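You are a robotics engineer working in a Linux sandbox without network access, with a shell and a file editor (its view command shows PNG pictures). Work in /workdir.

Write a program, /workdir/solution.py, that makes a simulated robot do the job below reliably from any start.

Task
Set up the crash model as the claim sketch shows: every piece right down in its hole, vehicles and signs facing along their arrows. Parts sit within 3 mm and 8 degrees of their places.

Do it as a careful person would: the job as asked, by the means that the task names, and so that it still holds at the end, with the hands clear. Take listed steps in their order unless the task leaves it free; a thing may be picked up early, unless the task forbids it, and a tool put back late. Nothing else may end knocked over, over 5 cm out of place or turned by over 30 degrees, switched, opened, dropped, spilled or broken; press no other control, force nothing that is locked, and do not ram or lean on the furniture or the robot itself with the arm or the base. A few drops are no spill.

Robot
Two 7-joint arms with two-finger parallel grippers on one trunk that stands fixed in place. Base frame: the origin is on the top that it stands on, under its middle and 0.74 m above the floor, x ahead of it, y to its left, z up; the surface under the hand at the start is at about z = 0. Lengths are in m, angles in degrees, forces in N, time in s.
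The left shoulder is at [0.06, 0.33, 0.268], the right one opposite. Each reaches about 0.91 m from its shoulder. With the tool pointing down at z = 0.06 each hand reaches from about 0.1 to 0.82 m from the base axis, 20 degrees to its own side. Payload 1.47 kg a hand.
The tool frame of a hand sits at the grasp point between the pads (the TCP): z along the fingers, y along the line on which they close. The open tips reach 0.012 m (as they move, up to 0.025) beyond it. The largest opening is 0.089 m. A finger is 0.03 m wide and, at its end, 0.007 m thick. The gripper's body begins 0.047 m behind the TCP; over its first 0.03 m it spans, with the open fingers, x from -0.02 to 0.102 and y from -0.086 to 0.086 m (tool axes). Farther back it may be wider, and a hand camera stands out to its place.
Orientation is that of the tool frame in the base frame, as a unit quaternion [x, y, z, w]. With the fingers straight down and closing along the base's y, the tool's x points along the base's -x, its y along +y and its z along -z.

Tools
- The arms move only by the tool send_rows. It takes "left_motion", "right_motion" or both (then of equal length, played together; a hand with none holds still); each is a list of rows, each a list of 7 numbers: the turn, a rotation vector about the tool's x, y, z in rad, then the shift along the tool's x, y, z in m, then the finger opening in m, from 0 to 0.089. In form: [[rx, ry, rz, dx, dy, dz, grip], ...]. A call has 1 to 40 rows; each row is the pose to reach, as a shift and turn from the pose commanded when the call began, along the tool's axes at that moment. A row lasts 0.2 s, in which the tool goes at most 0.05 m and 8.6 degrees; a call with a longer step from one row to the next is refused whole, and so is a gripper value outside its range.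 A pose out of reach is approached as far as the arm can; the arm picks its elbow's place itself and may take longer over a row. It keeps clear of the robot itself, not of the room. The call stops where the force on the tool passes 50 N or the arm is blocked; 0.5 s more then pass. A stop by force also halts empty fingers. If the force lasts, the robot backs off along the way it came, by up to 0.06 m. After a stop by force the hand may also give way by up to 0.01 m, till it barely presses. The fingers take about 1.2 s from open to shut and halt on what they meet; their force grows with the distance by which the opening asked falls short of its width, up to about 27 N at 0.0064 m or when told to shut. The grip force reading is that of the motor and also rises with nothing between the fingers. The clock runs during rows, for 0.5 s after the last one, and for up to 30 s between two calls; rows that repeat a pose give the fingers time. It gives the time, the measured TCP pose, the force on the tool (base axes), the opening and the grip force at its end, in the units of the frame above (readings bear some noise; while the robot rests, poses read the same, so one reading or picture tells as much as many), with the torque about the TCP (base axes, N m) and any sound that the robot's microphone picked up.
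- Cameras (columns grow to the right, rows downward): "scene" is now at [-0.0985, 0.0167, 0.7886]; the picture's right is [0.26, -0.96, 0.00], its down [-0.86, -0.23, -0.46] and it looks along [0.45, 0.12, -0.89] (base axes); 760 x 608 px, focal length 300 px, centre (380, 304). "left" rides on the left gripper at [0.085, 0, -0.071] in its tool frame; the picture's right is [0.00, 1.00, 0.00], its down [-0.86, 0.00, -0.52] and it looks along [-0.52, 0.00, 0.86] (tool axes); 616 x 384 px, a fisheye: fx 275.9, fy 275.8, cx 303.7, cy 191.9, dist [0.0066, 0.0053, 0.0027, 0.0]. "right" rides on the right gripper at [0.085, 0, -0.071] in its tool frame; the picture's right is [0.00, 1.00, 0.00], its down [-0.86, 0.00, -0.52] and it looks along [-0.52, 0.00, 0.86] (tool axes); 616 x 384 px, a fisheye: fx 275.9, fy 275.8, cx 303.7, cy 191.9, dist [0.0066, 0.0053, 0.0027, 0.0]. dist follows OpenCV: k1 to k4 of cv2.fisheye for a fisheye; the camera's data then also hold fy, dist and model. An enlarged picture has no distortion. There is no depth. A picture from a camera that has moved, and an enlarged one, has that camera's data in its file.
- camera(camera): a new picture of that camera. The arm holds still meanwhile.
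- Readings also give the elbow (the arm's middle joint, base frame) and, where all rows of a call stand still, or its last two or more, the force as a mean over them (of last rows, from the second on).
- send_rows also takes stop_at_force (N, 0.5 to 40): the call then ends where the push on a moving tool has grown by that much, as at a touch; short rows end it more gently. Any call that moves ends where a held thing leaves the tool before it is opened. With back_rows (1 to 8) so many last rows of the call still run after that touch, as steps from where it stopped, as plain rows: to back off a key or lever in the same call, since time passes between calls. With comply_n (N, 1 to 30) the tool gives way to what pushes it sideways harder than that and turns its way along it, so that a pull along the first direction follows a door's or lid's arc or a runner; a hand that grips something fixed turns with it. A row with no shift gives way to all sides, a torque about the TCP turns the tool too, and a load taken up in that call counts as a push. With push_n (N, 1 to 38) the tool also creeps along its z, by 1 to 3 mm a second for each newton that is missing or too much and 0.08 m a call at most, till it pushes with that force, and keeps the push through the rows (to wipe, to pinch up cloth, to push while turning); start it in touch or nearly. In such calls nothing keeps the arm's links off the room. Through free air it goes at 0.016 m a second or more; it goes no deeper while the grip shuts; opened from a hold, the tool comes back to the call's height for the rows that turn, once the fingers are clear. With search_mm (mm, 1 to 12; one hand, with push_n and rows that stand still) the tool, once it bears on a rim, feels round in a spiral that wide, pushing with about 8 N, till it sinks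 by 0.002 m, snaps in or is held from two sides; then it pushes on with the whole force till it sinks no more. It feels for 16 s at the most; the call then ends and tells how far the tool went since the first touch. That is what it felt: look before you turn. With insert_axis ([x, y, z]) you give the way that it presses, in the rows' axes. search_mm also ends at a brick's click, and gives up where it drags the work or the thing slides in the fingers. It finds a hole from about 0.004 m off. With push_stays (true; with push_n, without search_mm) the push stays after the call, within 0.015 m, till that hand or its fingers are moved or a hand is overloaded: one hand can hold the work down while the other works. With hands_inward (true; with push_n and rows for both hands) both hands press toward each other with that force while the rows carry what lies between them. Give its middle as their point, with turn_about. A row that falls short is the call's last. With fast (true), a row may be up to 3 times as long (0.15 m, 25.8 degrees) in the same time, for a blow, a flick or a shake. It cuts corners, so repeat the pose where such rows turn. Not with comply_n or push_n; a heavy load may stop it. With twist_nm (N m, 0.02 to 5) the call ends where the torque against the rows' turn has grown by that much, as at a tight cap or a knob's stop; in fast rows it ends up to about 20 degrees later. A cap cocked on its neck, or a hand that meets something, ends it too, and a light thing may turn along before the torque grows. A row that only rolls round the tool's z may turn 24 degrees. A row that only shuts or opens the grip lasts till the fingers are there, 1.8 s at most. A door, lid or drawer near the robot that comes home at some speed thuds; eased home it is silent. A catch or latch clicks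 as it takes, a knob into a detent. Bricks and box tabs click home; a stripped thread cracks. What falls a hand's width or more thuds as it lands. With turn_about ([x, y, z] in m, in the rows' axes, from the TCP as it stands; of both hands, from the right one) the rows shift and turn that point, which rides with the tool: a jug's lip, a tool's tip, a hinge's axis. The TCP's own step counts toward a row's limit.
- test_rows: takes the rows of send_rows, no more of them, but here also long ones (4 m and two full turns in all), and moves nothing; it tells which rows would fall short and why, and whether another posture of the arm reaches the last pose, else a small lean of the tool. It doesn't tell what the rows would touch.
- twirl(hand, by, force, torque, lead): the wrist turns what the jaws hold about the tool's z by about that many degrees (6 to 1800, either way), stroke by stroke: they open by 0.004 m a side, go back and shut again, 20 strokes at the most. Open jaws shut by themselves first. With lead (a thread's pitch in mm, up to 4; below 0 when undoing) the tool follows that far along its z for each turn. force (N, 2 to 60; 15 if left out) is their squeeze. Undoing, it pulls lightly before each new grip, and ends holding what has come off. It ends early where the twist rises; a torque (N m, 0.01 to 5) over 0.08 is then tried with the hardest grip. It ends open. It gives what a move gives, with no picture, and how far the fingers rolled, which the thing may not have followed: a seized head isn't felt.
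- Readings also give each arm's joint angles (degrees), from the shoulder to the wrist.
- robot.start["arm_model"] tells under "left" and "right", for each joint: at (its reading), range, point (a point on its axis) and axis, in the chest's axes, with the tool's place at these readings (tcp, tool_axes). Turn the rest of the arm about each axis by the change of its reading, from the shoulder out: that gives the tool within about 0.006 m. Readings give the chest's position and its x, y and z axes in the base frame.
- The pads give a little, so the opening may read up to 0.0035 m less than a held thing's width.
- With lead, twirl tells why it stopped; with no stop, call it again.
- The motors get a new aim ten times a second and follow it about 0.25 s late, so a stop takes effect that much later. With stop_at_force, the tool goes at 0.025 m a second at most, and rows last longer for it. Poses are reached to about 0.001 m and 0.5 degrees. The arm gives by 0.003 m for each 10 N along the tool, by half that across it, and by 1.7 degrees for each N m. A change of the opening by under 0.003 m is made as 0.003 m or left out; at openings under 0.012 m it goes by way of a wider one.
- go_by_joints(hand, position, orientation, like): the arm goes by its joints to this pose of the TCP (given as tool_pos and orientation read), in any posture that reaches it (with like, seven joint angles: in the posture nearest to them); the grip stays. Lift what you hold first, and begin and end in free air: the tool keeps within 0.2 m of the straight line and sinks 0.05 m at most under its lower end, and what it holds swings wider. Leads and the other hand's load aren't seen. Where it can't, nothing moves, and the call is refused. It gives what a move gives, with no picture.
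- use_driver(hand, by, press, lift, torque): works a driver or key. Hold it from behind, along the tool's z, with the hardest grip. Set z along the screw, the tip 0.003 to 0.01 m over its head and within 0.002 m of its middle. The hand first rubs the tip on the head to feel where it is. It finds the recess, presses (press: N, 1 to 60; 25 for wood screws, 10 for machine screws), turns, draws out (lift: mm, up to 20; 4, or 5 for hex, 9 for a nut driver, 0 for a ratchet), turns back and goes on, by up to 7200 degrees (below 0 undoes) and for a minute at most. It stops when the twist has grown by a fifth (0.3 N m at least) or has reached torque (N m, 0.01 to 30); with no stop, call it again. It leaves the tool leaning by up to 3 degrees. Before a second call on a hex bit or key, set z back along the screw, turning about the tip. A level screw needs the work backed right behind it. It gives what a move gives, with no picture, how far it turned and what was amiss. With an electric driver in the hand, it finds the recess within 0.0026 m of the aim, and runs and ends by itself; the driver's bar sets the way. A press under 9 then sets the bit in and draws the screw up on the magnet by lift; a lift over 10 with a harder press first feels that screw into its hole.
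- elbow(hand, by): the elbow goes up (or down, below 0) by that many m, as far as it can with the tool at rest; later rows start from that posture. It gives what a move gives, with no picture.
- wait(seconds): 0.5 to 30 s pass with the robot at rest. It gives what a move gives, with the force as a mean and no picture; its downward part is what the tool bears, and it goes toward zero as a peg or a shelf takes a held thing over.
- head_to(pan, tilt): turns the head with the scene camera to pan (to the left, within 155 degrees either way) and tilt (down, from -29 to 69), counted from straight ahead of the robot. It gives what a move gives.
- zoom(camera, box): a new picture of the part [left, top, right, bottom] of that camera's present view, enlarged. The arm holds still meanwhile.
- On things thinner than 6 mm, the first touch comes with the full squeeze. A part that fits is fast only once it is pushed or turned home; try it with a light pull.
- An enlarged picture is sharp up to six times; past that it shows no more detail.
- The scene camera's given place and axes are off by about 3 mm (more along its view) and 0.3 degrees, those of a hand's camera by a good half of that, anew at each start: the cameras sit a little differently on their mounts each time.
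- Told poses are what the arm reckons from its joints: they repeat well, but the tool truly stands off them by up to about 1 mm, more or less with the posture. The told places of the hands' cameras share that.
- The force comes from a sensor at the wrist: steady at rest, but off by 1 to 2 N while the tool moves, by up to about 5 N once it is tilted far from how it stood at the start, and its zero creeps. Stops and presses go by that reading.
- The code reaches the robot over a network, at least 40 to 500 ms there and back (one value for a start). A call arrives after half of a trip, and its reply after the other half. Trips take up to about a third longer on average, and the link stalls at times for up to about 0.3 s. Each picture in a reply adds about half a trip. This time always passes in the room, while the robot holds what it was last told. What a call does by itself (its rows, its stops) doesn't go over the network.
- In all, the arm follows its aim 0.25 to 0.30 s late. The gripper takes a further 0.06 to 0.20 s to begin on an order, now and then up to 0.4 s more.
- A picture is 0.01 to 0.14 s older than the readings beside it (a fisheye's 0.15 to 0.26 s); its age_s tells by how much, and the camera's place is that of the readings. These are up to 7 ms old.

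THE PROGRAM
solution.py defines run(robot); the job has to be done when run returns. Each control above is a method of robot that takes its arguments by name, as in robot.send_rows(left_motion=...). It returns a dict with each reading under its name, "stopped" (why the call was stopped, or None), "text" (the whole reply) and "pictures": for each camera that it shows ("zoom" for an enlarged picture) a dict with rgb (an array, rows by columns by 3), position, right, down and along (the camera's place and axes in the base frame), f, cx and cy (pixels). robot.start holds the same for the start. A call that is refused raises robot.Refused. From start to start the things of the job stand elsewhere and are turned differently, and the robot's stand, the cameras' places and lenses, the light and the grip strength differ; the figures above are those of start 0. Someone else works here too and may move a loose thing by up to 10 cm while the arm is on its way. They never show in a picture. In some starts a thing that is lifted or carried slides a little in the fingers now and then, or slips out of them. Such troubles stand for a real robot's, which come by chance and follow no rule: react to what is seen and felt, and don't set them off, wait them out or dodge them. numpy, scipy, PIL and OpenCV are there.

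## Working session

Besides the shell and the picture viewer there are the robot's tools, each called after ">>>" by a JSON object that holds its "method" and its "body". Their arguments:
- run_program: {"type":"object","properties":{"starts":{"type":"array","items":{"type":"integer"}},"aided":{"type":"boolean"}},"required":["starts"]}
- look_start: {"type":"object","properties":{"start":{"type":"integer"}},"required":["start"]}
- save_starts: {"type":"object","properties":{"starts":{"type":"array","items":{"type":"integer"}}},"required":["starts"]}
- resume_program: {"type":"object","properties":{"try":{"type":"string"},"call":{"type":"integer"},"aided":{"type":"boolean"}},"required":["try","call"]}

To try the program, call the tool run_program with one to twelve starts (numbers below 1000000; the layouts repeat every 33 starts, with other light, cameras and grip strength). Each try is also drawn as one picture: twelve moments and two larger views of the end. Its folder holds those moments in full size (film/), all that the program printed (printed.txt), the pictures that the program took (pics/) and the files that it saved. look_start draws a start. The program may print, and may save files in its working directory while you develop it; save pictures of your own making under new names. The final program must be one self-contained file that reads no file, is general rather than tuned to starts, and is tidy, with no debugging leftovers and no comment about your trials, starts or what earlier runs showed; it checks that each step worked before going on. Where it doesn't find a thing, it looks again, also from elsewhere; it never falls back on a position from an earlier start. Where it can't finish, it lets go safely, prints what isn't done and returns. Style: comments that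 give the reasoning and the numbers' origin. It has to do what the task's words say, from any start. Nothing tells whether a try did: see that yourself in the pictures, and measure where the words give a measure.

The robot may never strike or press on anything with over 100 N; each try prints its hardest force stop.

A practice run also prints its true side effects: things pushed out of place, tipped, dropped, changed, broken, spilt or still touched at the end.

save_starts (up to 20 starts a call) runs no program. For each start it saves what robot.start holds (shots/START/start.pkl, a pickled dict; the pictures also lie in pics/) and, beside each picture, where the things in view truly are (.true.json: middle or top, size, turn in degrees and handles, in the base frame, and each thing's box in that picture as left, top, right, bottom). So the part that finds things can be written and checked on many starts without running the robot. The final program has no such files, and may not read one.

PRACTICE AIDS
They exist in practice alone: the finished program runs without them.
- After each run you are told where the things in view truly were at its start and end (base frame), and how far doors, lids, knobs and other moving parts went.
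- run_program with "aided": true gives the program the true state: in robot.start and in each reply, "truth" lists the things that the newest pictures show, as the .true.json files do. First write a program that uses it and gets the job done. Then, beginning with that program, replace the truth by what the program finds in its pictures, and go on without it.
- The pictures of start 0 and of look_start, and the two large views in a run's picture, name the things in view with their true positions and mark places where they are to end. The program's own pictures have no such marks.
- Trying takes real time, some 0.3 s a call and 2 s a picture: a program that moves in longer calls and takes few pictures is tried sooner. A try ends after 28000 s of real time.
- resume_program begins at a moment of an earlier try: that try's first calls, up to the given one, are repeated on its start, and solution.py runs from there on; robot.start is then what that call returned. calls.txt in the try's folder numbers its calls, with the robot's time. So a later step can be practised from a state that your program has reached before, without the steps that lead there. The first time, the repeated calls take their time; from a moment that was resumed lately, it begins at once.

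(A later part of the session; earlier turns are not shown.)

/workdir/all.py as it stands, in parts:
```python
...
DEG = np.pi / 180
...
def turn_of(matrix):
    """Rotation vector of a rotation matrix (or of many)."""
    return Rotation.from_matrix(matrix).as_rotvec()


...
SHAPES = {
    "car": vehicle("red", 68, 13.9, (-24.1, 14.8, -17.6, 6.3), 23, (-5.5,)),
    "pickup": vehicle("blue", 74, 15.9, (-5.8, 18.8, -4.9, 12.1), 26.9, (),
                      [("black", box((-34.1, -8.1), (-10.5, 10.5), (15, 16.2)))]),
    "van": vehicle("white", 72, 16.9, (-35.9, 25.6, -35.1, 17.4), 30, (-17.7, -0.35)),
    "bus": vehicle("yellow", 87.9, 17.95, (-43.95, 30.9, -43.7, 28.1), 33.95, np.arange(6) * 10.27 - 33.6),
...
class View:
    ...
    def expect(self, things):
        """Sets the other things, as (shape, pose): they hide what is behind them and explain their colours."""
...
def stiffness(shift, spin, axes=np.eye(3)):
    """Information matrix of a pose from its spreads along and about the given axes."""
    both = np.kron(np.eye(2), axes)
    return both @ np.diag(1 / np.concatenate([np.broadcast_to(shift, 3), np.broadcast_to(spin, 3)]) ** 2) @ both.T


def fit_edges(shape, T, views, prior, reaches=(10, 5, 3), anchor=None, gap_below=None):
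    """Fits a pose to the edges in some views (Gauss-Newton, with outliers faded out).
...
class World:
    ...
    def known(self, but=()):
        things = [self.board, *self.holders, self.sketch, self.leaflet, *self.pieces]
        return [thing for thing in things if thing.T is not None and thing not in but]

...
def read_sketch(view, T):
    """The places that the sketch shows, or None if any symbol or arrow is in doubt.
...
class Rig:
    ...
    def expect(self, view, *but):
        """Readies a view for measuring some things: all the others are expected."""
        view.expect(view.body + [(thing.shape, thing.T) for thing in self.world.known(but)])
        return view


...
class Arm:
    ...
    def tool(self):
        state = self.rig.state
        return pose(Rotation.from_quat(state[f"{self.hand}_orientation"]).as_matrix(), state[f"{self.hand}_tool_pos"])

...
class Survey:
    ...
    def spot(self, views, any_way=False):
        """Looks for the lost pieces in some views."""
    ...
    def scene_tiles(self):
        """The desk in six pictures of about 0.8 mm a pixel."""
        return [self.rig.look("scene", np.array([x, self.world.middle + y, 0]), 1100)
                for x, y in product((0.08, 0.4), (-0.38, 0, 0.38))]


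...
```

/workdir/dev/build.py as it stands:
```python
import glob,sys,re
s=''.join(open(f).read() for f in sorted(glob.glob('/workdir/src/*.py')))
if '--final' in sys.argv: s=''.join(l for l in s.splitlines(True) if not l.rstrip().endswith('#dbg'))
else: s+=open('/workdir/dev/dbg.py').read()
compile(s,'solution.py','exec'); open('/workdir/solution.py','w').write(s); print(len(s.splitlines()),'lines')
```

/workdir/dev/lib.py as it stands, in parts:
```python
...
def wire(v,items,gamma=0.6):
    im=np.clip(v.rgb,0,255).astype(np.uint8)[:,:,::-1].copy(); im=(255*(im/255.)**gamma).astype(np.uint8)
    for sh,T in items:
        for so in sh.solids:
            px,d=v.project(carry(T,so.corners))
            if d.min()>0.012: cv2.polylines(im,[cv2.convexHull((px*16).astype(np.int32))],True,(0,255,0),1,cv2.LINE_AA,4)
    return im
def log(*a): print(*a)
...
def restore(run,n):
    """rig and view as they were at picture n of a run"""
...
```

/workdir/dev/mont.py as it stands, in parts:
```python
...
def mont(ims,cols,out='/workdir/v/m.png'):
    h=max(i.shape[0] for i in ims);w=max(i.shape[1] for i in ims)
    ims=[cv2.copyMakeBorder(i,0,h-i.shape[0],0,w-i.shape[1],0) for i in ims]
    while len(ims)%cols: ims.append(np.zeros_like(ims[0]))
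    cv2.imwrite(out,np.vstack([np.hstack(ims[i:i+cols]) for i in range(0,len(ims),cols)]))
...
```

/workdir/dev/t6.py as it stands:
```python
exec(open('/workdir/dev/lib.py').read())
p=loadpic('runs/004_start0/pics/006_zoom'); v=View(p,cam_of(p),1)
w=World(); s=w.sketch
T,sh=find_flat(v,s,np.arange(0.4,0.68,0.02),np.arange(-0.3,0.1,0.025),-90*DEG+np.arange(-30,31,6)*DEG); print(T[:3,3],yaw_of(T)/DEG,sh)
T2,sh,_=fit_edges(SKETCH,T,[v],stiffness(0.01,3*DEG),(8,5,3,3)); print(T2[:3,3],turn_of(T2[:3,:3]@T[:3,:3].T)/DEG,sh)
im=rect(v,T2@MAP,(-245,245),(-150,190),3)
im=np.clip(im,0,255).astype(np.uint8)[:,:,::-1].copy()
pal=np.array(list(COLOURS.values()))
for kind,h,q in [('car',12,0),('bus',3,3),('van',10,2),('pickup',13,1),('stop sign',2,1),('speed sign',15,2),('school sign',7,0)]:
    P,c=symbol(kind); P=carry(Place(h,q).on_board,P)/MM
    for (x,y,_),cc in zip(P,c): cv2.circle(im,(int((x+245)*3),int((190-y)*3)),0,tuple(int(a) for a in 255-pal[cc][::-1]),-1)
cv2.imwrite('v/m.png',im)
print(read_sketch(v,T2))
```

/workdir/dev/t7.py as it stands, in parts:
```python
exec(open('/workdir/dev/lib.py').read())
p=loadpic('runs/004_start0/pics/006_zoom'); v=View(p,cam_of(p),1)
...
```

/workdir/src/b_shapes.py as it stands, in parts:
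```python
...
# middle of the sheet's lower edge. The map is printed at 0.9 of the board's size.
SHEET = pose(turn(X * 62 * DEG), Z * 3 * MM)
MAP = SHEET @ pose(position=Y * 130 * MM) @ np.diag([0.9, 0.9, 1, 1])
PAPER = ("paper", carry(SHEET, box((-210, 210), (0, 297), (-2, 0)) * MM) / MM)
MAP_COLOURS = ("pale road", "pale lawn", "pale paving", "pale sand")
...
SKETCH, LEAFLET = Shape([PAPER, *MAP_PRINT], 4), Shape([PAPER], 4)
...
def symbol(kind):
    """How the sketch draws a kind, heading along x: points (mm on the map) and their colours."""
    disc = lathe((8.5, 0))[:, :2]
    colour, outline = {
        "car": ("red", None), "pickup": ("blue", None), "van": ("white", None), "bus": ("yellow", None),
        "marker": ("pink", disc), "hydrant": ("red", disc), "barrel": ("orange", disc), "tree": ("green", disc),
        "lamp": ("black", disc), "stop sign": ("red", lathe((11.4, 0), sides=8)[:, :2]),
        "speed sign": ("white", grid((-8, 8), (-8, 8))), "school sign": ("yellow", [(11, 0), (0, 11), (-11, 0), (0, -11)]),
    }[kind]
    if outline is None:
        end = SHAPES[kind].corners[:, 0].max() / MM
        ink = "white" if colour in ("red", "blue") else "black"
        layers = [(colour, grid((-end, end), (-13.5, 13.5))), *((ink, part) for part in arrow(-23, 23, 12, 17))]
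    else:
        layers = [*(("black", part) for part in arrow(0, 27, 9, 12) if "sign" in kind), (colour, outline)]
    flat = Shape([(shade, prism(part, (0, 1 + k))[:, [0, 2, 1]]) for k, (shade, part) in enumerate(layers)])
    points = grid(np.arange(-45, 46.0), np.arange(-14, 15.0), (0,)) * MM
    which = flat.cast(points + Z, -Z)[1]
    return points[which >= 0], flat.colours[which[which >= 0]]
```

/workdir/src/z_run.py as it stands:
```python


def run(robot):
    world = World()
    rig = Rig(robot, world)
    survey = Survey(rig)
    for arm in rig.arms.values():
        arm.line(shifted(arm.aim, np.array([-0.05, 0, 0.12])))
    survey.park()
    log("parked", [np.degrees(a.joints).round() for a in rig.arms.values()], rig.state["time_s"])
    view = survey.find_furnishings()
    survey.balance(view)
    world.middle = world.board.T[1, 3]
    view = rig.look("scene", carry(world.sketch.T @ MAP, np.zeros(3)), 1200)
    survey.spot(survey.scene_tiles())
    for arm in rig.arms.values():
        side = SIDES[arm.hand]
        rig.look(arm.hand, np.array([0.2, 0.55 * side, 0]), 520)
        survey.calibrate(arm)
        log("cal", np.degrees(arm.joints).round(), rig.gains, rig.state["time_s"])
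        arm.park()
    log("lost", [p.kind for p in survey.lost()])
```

```bash
cd /workdir && sed -i 's/arrow(-23, 23, 12, 17)/arrow(-20.3, 25.7, 12.3, 17)/; s/SHEET = pose(turn(X \* 62 \* DEG)/SHEET = pose(turn(X * 60 * DEG)/; s/(0, 297), (-2, 0)/(0, 299), (-2, 0)/' src/b_shapes.py && python dev/t6.py && python - <<'EOF'
import re
s=open('/workdir/src/z_run.py').read()
s=s.replace("""    survey.spot(survey.scene_tiles())
""","""    T, share, _ = fit_edges(SKETCH, world.sketch.T, [rig.expect(view, world.sketch)], stiffness(0.01, 2 * DEG), (12, 8, 5, 3, 3))
    log("sketch", share, turn_of(T[:3, :3] @ world.sketch.T[:3, :3].T) / DEG, read_sketch(view, T) is not None)
    survey.spot(survey.scene_tiles())
""")
open('/workdir/src/z_run.py','w').write(s)
EOF
python dev/build.py
```

```text
[ 0.523 -0.102  0.   ] -89.7522902359194 0.8477567138856014
[ 0.523 -0.102  0.   ] [0.044 0.199 0.034] 0.8548576167967034
read car (-40, -22, 0) 0 match 0.88 lead 6646
read pickup (33, -30, 15) 1 match 0.94 lead 6461
read van (125, 22, 0) 2 match 0.84 lead 7215
read bus (-22, 88, 0) 3 match 0.86 lead 5921
read marker (12, 32, 0) 3 match 0.79 lead 0
read hydrant (-66, -70, 0) 0 match 0.85 lead 0
read barrel (-110, -22, 0) 3 match 0.78 lead 0
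read barrel (22, -105, 0) 0 match 0.76 lead 0
read stop sign (-66, 70, 0) 1 match 0.83 lead 6329
read stop sign (72, -70, 0) 3 match 0.81 lead 6651
read speed sign (-150, -70, 0) 2 match 0.79 lead 7594
read school sign (150, 70, 0) 0 match 0.88 lead 6211
read tree (-110, 105, 0) 0 match 1.00 lead 0
read tree (125, -105, 0) 3 match 1.00 lead 0
read lamp (72, 70, 0) 0 match 0.99 lead 0
[<__main__.Place object at 0x7f6618383110>, <__main__.Place object at 0x7f6618383230>, <__main__.Place object at 0x7f66183815b0>, <__main__.Place object at 0x7f6618382b70>, <__main__.Place object at 0x7f6618380e30>, <__main__.Place object at 0x7f6618382930>, <__main__.Place object at 0x7f6618380cb0>, <__main__.Place object at 0x7f66183826f0>, <__main__.Place object at 0x7f6618381370>, <__main__.Place object at 0x7f6618382270>, <__main__.Place object at 0x7f6618383710>, <__main__.Place object at 0x7f6618382b10>, <__main__.Place object at 0x7f6618380f50>, <__main__.Place object at 0x7f6618381610>, <__main__.Place object at 0x7f66183827b0>]
1482 lines
```

>>> {"method": "run_program", "body": {"starts": [0,6,27]}}

```text
start 0: the program ran to its end; ended at 59 s after 28 calls; force stops 0; side effects: none; picture: runs/010_start0/film.png
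truly, at the start (base frame, m): model pickup middle [0.224, -0.329, 0.018], turned -170.0 degrees; model car middle [0.082, 0.164, 0.016], turned -158.0 degrees; model bus middle [0.453, 0.381, 0.023], turned 13.0 degrees; model van middle [0.353, -0.333, 0.019], turned -89.0 degrees; model barrel middle [0.161, 0.576, 0.016], turned -118.0 degrees; model barrel middle [0.176, -0.159, 0.016], turned -60.0 degrees; impact marker middle [0.315, -0.2, 0.04], turned -90.0 degrees; stop sign middle [0.375, -0.143, 0.046], turned -90.0 degrees; stop sign middle [0.345, 0.361, 0.046], turned -97.0 degrees; speed limit sign middle [0.358, 0.471, 0.046], turned -97.0 degrees; school sign middle [0.484, -0.238, 0.039], turned -153.0 degrees; model street lamp middle [0.435, -0.198, 0.05], turned -90.0 degrees; model tree middle [0.431, -0.338, 0.035], turned -89.0 degrees; model tree middle [0.46, 0.336, 0.035], turned 63.0 degrees; model piece holder middle [0.34, -0.195, 0.009], turned -90.0 degrees; claim sketch middle [0.621, -0.105, 0.133], turned -90.0 degrees
truly, at the end (base frame, m): model pickup middle [0.224, -0.329, 0.018], turned -170.0 degrees; model car middle [0.082, 0.164, 0.016], turned -158.0 degrees; model bus middle [0.453, 0.381, 0.023], turned 13.0 degrees; model van middle [0.353, -0.333, 0.019], turned -89.0 degrees; model barrel middle [0.161, 0.576, 0.016], turned -118.0 degrees; model barrel middle [0.176, -0.159, 0.016], turned -60.0 degrees; model hydrant middle [0.11, 0.49, 0.018], turned 112.0 degrees; impact marker middle [0.315, -0.2, 0.04], turned -90.0 degrees; stop sign middle [0.375, -0.143, 0.046], turned -90.0 degrees; stop sign middle [0.345, 0.361, 0.046], turned -97.0 degrees; speed limit sign middle [0.358, 0.471, 0.046], turned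 -97.0 degrees; school sign middle [0.484, -0.238, 0.039], turned -153.0 degrees; model street lamp middle [0.435, -0.198, 0.05], turned -90.0 degrees; model tree middle [0.431, -0.338, 0.035], turned -89.0 degrees; model tree middle [0.46, 0.336, 0.035], turned 63.0 degrees; lollipop middle [0.499, -0.74, 0.167], turned -180.0 degrees

start 6: the program crashed; ended at 19 s after 7 calls; force stops 0; side effects: none; picture: runs/010_start6/film.png
truly, at the start (base frame, m): model pickup middle [0.059, -0.197, 0.018], turned 167.0 degrees; model car middle [0.392, 0.575, 0.016], turned 151.0 degrees; model bus middle [0.116, 0.524, 0.022], turned -1.0 degrees; model van middle [0.498, -0.119, 0.014], turned -60.0 degrees; model barrel middle [0.166, 0.401, 0.016], turned -115.0 degrees; model barrel middle [0.399, -0.316, 0.016], turned 127.0 degrees; model hydrant middle [0.488, 0.493, 0.018], turned -177.0 degrees; impact marker middle [0.315, -0.2, 0.04], turned -90.0 degrees; stop sign middle [0.375, -0.143, 0.046], turned -90.0 degrees; stop sign middle [0.359, 0.356, 0.046], turned -90.0 degrees; speed limit sign middle [0.36, 0.466, 0.046], turned -90.0 degrees; school sign middle [0.325, -0.341, 0.039], turned 143.0 degrees; model street lamp middle [0.435, -0.198, 0.05], turned -90.0 degrees; model tree middle [0.085, -0.087, 0.035], turned 48.0 degrees; model tree middle [0.215, 0.55, 0.035], turned 139.0 degrees; claim sketch middle [0.624, -0.105, 0.133], turned -90.0 degrees
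truly, at the end (base frame, m): model pickup middle [0.059, -0.197, 0.018], turned 167.0 degrees; model car middle [0.392, 0.575, 0.016], turned 151.0 degrees; model bus middle [0.116, 0.524, 0.022], turned -1.0 degrees; model van middle [0.498, -0.119, 0.014], turned -60.0 degrees; model barrel middle [0.166, 0.401, 0.016], turned -115.0 degrees; model barrel middle [0.399, -0.316, 0.016], turned 127.0 degrees; model hydrant middle [0.488, 0.493, 0.018], turned -177.0 degrees; impact marker middle [0.315, -0.2, 0.04], turned -90.0 degrees; stop sign middle [0.375, -0.143, 0.046], turned -90.0 degrees; stop sign middle [0.359, 0.356, 0.046], turned -90.0 degrees; speed limit sign middle [0.36, 0.466, 0.046], turned -90.0 degrees; school sign middle [0.325, -0.341, 0.039], turned 143.0 degrees; model street lamp middle [0.435, -0.198, 0.05], turned -90.0 degrees; model tree middle [0.085, -0.087, 0.035], turned 48.0 degrees; model tree middle [0.215, 0.55, 0.035], turned 139.0 degrees; lollipop middle [0.499, -0.74, 0.167], turned -180.0 degrees
Traceback (most recent call last):
  File "solution.py", line 1456, in run
    view = rig.look("scene", carry(world.sketch.T @ MAP, np.zeros(3)), 1200)
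                                   ~~~~~~~~~~~~~~~^~~~~
ValueError: matmul: Input operand 0 does not have enough dimensions (has 0, gufunc core with signature (n?,k),(k,m?)->(n?,m?) requires 1)

start 27: the program ran to its end; ended at 54 s after 28 calls; force stops 0; side effects: none; picture: runs/010_start27/film.png
truly, at the start (base frame, m): model pickup middle [0.25, -0.461, 0.018], turned 150.0 degrees; model car middle [0.213, 0.432, 0.014], turned -147.0 degrees; model bus middle [0.111, 0.176, 0.022], turned 114.0 degrees; model van middle [0.183, -0.323, 0.014], turned -65.0 degrees; model barrel middle [0.458, 0.459, 0.016], turned -74.0 degrees; model barrel middle [0.485, -0.209, 0.016], turned 126.0 degrees; model hydrant middle [0.182, 0.352, 0.008], turned 95.0 degrees; impact marker middle [0.311, -0.301, 0.04], turned -89.0 degrees; stop sign middle [0.37, -0.243, 0.046], turned -89.0 degrees; stop sign middle [0.38, 0.267, 0.046], turned -86.0 degrees; speed limit sign middle [0.372, 0.377, 0.046], turned -86.0 degrees; school sign middle [0.492, -0.406, 0.039], turned 118.0 degrees; model street lamp middle [0.43, -0.297, 0.05], turned -89.0 degrees; model tree middle [0.446, -0.549, 0.013], turned -4.0 degrees; model tree middle [0.452, 0.237, 0.035], turned 54.0 degrees; crossroads board middle [0.35, 0.02, 0.01], turned -90.0 degrees
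truly, at the end (base frame, m): model pickup middle [0.25, -0.461, 0.018], turned 150.0 degrees; model car middle [0.213, 0.432, 0.014], turned -147.0 degrees; model bus middle [0.111, 0.176, 0.022], turned 114.0 degrees; model van middle [0.183, -0.323, 0.014], turned -65.0 degrees; model barrel middle [0.458, 0.459, 0.016], turned -74.0 degrees; model barrel middle [0.485, -0.209, 0.016], turned 126.0 degrees; model hydrant middle [0.182, 0.352, 0.008], turned 95.0 degrees; impact marker middle [0.311, -0.301, 0.04], turned -89.0 degrees; stop sign middle [0.37, -0.243, 0.046], turned -89.0 degrees; stop sign middle [0.38, 0.267, 0.046], turned -86.0 degrees; speed limit sign middle [0.372, 0.377, 0.046], turned -86.0 degrees; school sign middle [0.492, -0.406, 0.039], turned 118.0 degrees; model street lamp middle [0.43, -0.297, 0.05], turned -89.0 degrees; model tree middle [0.446, -0.549, 0.013], turned -4.0 degrees; model tree middle [0.452, 0.237, 0.035], turned 54.0 degrees
```

```bash
cd /workdir && grep -v "read " runs/010_start0/log.txt; echo; grep -v "read " runs/010_start6/log.txt; echo; grep -v "read \|picture" runs/010_start27/log.txt; cat > dev/show.py <<'EOF'
exec(open('/workdir/dev/lib.py').read())
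# usage: show.py run n1 n2 ... [-c cols] [-s scale] [-w]
import argparse
a=argparse.ArgumentParser(); a.add_argument('run'); a.add_argument('n',nargs='+'); a.add_argument('-c',type=int,default=3); a.add_argument('-s',type=float,default=0.8); a.add_argument('-p',action='store_true'); a=a.parse_args()
ims=[]
for n in a.n:
    run=a.run
    if ':' in n: run,n=n.split(':')
    rig,v=restore(run,int(n))
    items=[] if a.p else [(t.shape,t.T) for t in rig.world.known()]
    for h,(k,held) in v.d['held'].items():
        if k and held is not None and not a.p: items.append((SHAPES[k],rig.arms[h].tool@held))
    im=wire(v,items,0.75)
    if v.name!='scene': im=im[::-1,::-1].copy()
    im=cv2.resize(im,None,fx=a.s,fy=a.s,interpolation=cv2.INTER_AREA); cv2.putText(im,'%s %s'%(n,v.name),(5,18),0,0.6,(0,255,255),2); ims.append(im)
mont(ims,a.c)
EOF
cat dev/mont.py; python dev/show.py 010_start0 1 010_start6:1 2 9 10 11 -s 0.7
```

```text
[0] parked [array([ -2., -34., -25., 104., -14., 106.,  18.]), array([  1., -34., -26., 104., -15., 107.,  19.])] 18.7
[1]   picture 1 scene t=19
[1] board [347.58 122.01  18.19] yaw -89.8 share 0.89
[1] sketch [ 523.13 -102.43    0.58] yaw -89.8 share 0.86
[1] leaflet [529.61 332.09   1.67] yaw -89.0 share 0.89
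[2] holder [ 338.76 -192.25   16.11] yaw 90.2 share 0.82
[2] holder [ 150. -700.   18.] yaw 0.0 share 0.00
[2]   picture 2 scene t=19
[2] sketch 0.8404655617197391 [0.09 0.26 0.05] True
[2]   picture 3 scene t=19
[3]   picture 4 scene t=19
[3]   picture 5 scene t=19
[3]   picture 6 scene t=19
[3]   picture 7 scene t=19
[3]   picture 8 scene t=19
[3]   sighting bus 0.87 [448. 382.  22.] up 0.95 taken
[4]   sighting car 0.82 [ 79. 164.  16.] up 1.00 taken
[4]   sighting pickup 0.73 [ 222. -326.   18.] up 1.00 taken
[5]   sighting tree 0.95 [456. 337.  34.] up 1.00 taken
[5]   sighting tree 0.94 [ 428. -335.   34.] up 1.00 taken
[5]   sighting tree 0.60 [ 461. -357.   16.] up -0.01 
[5]   sighting tree 0.58 [483. 360.  14.] up 0.30 
[5]   sighting tree 0.58 [ 462. -356.   16.] up -0.04 
[5]   sighting tree 0.58 [489. 362.  15.] up 0.08 
[5]   sighting tree 0.57 [468. 362.  16.] up 0.01 
[5]   sighting tree 0.55 [480. 365.  15.] up 0.10 
[5]   sighting tree 0.53 [475. 363.  17.] up -0.04 
[5]   sighting tree 0.43 [469. 360.  15.] up 0.11 
[5]   sighting tree 0.42 [577. 276.  34.] up -1.00 
[5]   sighting tree 0.33 [571. 163.  18.] up -0.15 
[7]   sighting van 0.84 [ 351. -329.   19.] up 0.94 taken
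[7]   sighting van 0.41 [ 179. -345.   26.] up 0.85 
[7]   sighting van 0.39 [ 172. -341.   37.] up -0.09 
[7]   sighting van 0.38 [   4. -450.   20.] up 0.94 
[7]   sighting van 0.32 [   8. -434.   38.] up -0.13 
[7]   sighting marker 0.88 [ 314. -197.   38.] up 1.00 taken
[7]   sighting marker 0.52 [ 306. -220.   24.] up 0.04 
[7]   sighting barrel 0.55 [ 549. -124.   16.] up 0.96 taken
[8]   sighting lamp 0.59 [ 433. -195.   47.] up 1.00 taken
[8]   sighting lamp 0.33 [564. 215.  41.] up 0.99 
[8]   sighting lamp 0.32 [ -79. -306.   41.] up 0.99 
[9]   sighting stop sign 0.67 [ 373. -140.   44.] up 1.00 taken
[9]   sighting stop sign 0.52 [ -2. 413.  37.] up 0.97 
[9]   sighting stop sign 0.51 [346. 367.  37.] up 1.00 
[9]   sighting stop sign 0.50 [346. 366.  37.] up 1.00 
[9]   sighting stop sign 0.44 [ 398. -172.   28.] up 0.08 
[9]   sighting stop sign 0.41 [-20. 326.  37.] up -0.99 
[9]   sighting stop sign 0.40 [-20. 326.  37.] up -0.99 
[9]   sighting stop sign 0.38 [ -6. 435.  37.] up -0.99 
[9]   sighting stop sign 0.38 [ -4. 454.  12.] up 0.08 
[9]   sighting stop sign 0.37 [ -18. -323.   37.] up -1.00 
[9]   sighting stop sign 0.37 [ -18. -323.   37.] up -1.00 
[9]   sighting stop sign 0.31 [  6. 405.  15.] up -0.05 
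[9]   sighting stop sign 0.30 [555. 186.  37.] up 1.00 
[10]   sighting school sign 0.67 [ 481. -234.   39.] up 1.00 taken
[10]   sighting school sign 0.54 [ 533. -239.   14.] up 0.15 
[10]   sighting school sign 0.48 [580. 184.  39.] up 0.97 
[10]   sighting school sign 0.45 [ 23. 452.   7.] up -0.11 
[10]   sighting school sign 0.45 [ 25. 421.   5.] up -0.08 
[10]   sighting school sign 0.44 [ 540. -194.   12.] up 0.18 
[10]   sighting school sign 0.42 [  20. -433.    6.] up -0.02 
[10]   sighting school sign 0.35 [  4. 410.  17.] up -0.01 
[10]   sighting school sign 0.33 [ -4. 449.  16.] up 0.05 
[10]   sighting school sign 0.33 [  3. 324.  19.] up -0.09 
[10]   sighting school sign 0.32 [ 539. -238.   14.] up 0.13 
[10]   sighting school sign 0.32 [  1. 326.  17.] up 0.02 
[10]   sighting school sign 0.31 [581. 279.  39.] up 0.99 
[13]   sighting speed sign 0.60 [ 541. -196.   12.] up 0.19 taken
[13]   sighting speed sign 0.43 [ -3. 448.   9.] up 0.08 
[13]   sighting speed sign 0.40 [-20. 327.  38.] up -0.98 
[13]   sighting speed sign 0.39 [  -1. -417.   37.] up 0.98 
[13]   sighting speed sign 0.39 [  5. 323.  11.] up 0.14 
[13]   sighting speed sign 0.37 [ -18. -323.   38.] up -0.99 
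[13]   sighting speed sign 0.36 [  5. 323.  10.] up 0.09 
[13]   sighting speed sign 0.36 [557.  34.  37.] up 0.98 
[13]   sighting speed sign 0.35 [  7. 324.   7.] up -0.01 
[13]   sighting speed sign 0.35 [ -18. -324.   38.] up -1.00 
[13]   sighting speed sign 0.35 [-20. 326.  37.] up -0.99 
[13]   sighting speed sign 0.34 [ -19. -324.   38.] up -1.00 
[13]   sighting speed sign 0.34 [  6. 325.   7.] up 0.01 
[13]   sighting speed sign 0.33 [ -19. -324.   38.] up -1.00 
[13]   sighting speed sign 0.33 [  4. 323.  11.] up 0.15 
[13]   sighting speed sign 0.33 [  2. 322.  13.] up 0.22 
[13]   sighting speed sign 0.33 [   7. -321.   10.] up 0.08 
[13]   sighting speed sign 0.32 [ 536. -236.   13.] up 0.23 
[13]   sighting speed sign 0.32 [  2. 342.   8.] up 0.03 
[13]   sighting speed sign 0.32 [  2. 343.   7.] up -0.02 
[13]   sighting speed sign 0.31 [  4. 342.   6.] up -0.07 
[13]   sighting speed sign 0.31 [  5. 322.  10.] up -0.17 
[13]   sighting speed sign 0.31 [-19. 327.  38.] up -0.98 
[13]   sighting speed sign 0.30 [ -6. 429.  38.] up -0.98 
[13]   sighting speed sign 0.30 [   6. -322.   11.] up 0.02 
[13]   picture 9 left t=19
[13]   picture 10 left t=39
[13] pads left [-3.06  2.04  0.94] share 0.55
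[13]   picture 11 left t=41
[13] pads left [-2.96  2.11  0.83] share 0.68
[13] cal [ 19. -19.  12. 140.  -2.  56.  62.] {'scene': array([0.98, 1.  , 1.01]), 'left': array([1.02, 1.  , 0.99]), 'right': array([1., 1., 1.])} 41.2
[13]   missed by 2.5 mm 0.5 deg [ -3. -33. -25. 104. -13. 106.  16.]
[13]   picture 12 right t=45
[13]   picture 13 right t=52
[13] pads right [-2.69 -0.88  0.24] share 0.53
[13]   picture 14 right t=54
[13] pads right [-2.22 -0.88  0.87] share 0.67
[13] cal [ 37.  15.  20. 102. -12.  64.  92.] {'scene': array([0.98, 1.  , 1.01]), 'left': array([1.02, 1.  , 0.99]), 'right': array([1., 1., 1.])} 54.0
[13]   missed by 2.4 mm 0.2 deg [ -4. -33. -24. 105. -13. 106.  17.]
[13] lost ['hydrant', 'barrel', 'stop sign']

[0] parked [array([-16., -31., -18., 105.,  -9., 105.,  12.]), array([-51., -29.,   4., 105.,   2., 104.,  -2.])] 18.7
[1]   picture 1 scene t=19
[1] board [349.3  117.35  19.63] yaw -90.0 share 0.91
[1] sketch [ 410.13 -742.25    0.  ] yaw -45.6 share 0.00
[1] leaflet [711.93 733.35  -0.16] yaw -93.6 share 0.28
[2] holder [ 339.27 -197.39   17.86] yaw 89.9 share 0.76
[2] holder [398.86 410.22  19.29] yaw 89.4 share 0.53

[0] parked [array([-26., -30., -12., 105.,  -6., 104.,   7.]), array([ -6., -33., -23., 104., -13., 106.,  16.])] 18.3
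[1] board [348.59  22.24  16.43] yaw -90.1 share 0.86
[1] sketch [ 530.52 -207.3    -0.08] yaw -87.5 share 0.51
[1] leaflet [526.62 251.24  -1.27] yaw -92.3 share 0.82
[2] holder [ 150. -700.   18.] yaw 0.0 share 0.00
[2] holder [ 150. -700.   18.] yaw 0.0 share 0.00
[2] sketch 0.8526609846884815 [ 0.2   0.32 -1.69] True
[4]   sighting bus 0.85 [110. 176.  21.] up 0.96 taken
[4]   sighting bus 0.31 [ 87. 142.  22.] up 0.98 
[4]   sighting tree 0.94 [ 440. -541.   14.] up 0.22 taken
[4]   sighting tree 0.92 [448. 237.  34.] up 1.00 taken
[4]   sighting tree 0.72 [483. 251.  15.] up 0.04 
[4]   sighting tree 0.70 [484. 252.  17.] up -0.12 
[4]   sighting tree 0.61 [ 438. -515.   17.] up -0.11 
[4]   sighting tree 0.57 [ 442. -515.   17.] up -0.07 
[4]   sighting tree 0.36 [568. 195.  34.] up -0.99 
[6]   sighting van 0.32 [255. 640.  19.] up 0.65 
[6]   sighting van 0.31 [261. 648.  18.] up 0.68 
[6]   sighting marker 0.87 [ 312. -299.   31.] up 1.00 taken
[6]   sighting marker 0.49 [ 330. -312.    8.] up 0.05 
[6]   sighting barrel 0.59 [454. 456.  16.] up 1.00 taken
[6]   sighting barrel 0.47 [ 480. -204.   16.] up 1.00 
[6]   sighting barrel 0.39 [ 551. -223.   16.] up 0.98 
[6]   sighting barrel 0.33 [ 551. -222.   16.] up 0.96 
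[7]   sighting lamp 0.62 [ 432. -295.   40.] up 1.00 taken
[7]   sighting lamp 0.46 [ 454. -329.    8.] up -0.02 
[7]   sighting lamp 0.41 [ 467. -314.    8.] up 0.04 
[7]   sighting lamp 0.39 [ 75. -21.  41.] up 0.99 
[7]   sighting lamp 0.34 [ 250. -446.   39.] up 0.92 
[8]   sighting stop sign 0.75 [382. 270.  37.] up 1.00 taken
[8]   sighting stop sign 0.75 [ 505. -412.   14.] up -0.05 taken
[8]   sighting stop sign 0.69 [ 371. -241.   37.] up 1.00 
[8]   sighting stop sign 0.68 [ 371. -241.   37.] up 1.00 
[8]   sighting stop sign 0.67 [ 487. -400.   37.] up 1.00 
[8]   sighting stop sign 0.49 [-18. 321.  37.] up 0.98 
[8]   sighting stop sign 0.47 [-19. 321.  37.] up 0.99 
[8]   sighting stop sign 0.41 [ 488. -401.   37.] up 1.00 
[8]   sighting stop sign 0.39 [-17. 325.  37.] up -1.00 
[8]   sighting stop sign 0.33 [ -17. -321.   37.] up -0.99 
[8]   sighting stop sign 0.33 [-21. 322.  37.] up 1.00 
[8]   sighting stop sign 0.33 [   5. -306.   13.] up 0.23 
[8]   sighting stop sign 0.32 [-13. 322.  37.] up 1.00 
[8]   sighting stop sign 0.31 [ -17. -321.   37.] up -0.99 
[8]   sighting stop sign 0.31 [ -0. 336.  11.] up 0.12 
[9]   sighting school sign 0.46 [-18. 321.  39.] up 0.99 
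[9]   sighting school sign 0.44 [  -2. -328.   15.] up 0.25 
[9]   sighting school sign 0.42 [-19. 319.  39.] up 0.99 
[9]   sighting school sign 0.42 [-11. 322.  39.] up 0.99 
[9]   sighting school sign 0.38 [ -4. 333.  14.] up 0.23 
[9]   sighting school sign 0.36 [   0. -326.   15.] up 0.09 
[9]   sighting school sign 0.35 [  3. 312.  17.] up 0.32 
[10]   sighting hydrant 0.63 [ 396. -256.   17.] up 0.91 taken
[12]   sighting speed sign 0.45 [-19. 321.  37.] up 0.99 
[12]   sighting speed sign 0.44 [-17. 321.  37.] up 0.99 
[12]   sighting speed sign 0.38 [ -18. -321.   38.] up -1.00 
[12]   sighting speed sign 0.37 [   6. -306.   11.] up 0.17 
[12]   sighting speed sign 0.36 [   7. -318.   11.] up 0.04 
[12]   sighting speed sign 0.36 [-17. 325.  38.] up -1.00 
[12]   sighting speed sign 0.35 [ -18. -320.   38.] up -0.99 
[12]   sighting speed sign 0.34 [-14. 322.  37.] up 1.00 
[12]   sighting speed sign 0.33 [   5. -331.   10.] up 0.09 
[12]   sighting speed sign 0.33 [ -18. -321.   38.] up -1.00 
[12]   sighting speed sign 0.32 [  3. 338.  11.] up 0.15 
[12]   sighting speed sign 0.31 [  1. 336.  13.] up 0.22 
[12]   sighting speed sign 0.31 [  8. 324.  11.] up 0.06 
[12]   sighting speed sign 0.31 [247. 598.  37.] up 0.99 
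[12]   sighting speed sign 0.31 [-15. 325.  37.] up 1.00 
[12]   sighting speed sign 0.31 [-17. 326.  38.] up -0.99 
[12]   sighting speed sign 0.30 [-17. 325.  38.] up -1.00 
[12]   sighting speed sign 0.30 [-18. 325.  37.] up -1.00 
[12]   sighting speed sign 0.30 [ -17. -321.   38.] up -0.99 
[12] pads left [-1.82  1.37  1.4 ] share 0.58
[13] pads left [-1.67  1.34  0.87] share 0.62
[13] cal [  3.  -8.  39. 128.  -0.  57.  72.] {'scene': array([1.05, 1.  , 0.96]), 'left': array([1.04, 1.01, 0.95]), 'right': array([1., 1., 1.])} 38.2
[13] pads right [ 0.24 -0.22  1.07] share 0.58
[13] pads right [ 1.04 -0.08  0.99] share 0.62
[13] cal [ 17.  -4.  30. 124.  -5.  62. 109.] {'scene': array([1.05, 1.  , 0.96]), 'left': array([1.04, 1.01, 0.95]), 'right': array([1.05, 0.99, 0.96])} 49.5
[13] lost ['car', 'pickup', 'van', 'barrel', 'speed sign', 'school sign']
import sys,pickle,cv2,numpy as np
def mont(ims,cols,out='/workdir/v/m.png'):
    h=max(i.shape[0] for i in ims);w=max(i.shape[1] for i in ims)
    ims=[cv2.copyMakeBorder(i,0,h-i.shape[0],0,w-i.shape[1],0) for i in ims]
    while len(ims)%cols: ims.append(np.zeros_like(ims[0]))
    cv2.imwrite(out,np.vstack([np.hstack(ims[i:i+cols]) for i in range(0,len(ims),cols)]))
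if __name__=='__main__':
    L=pickle.load(open(sys.argv[1]+'/log.pkl','rb'))
    a=int(sys.argv[2]);b=int(sys.argv[3])
    mont([l['pic']['rgb'][::-1,::-1,::-1].copy() for l in L[a:b]],int(sys.argv[4]) if len(sys.argv)>4 else 3)
```

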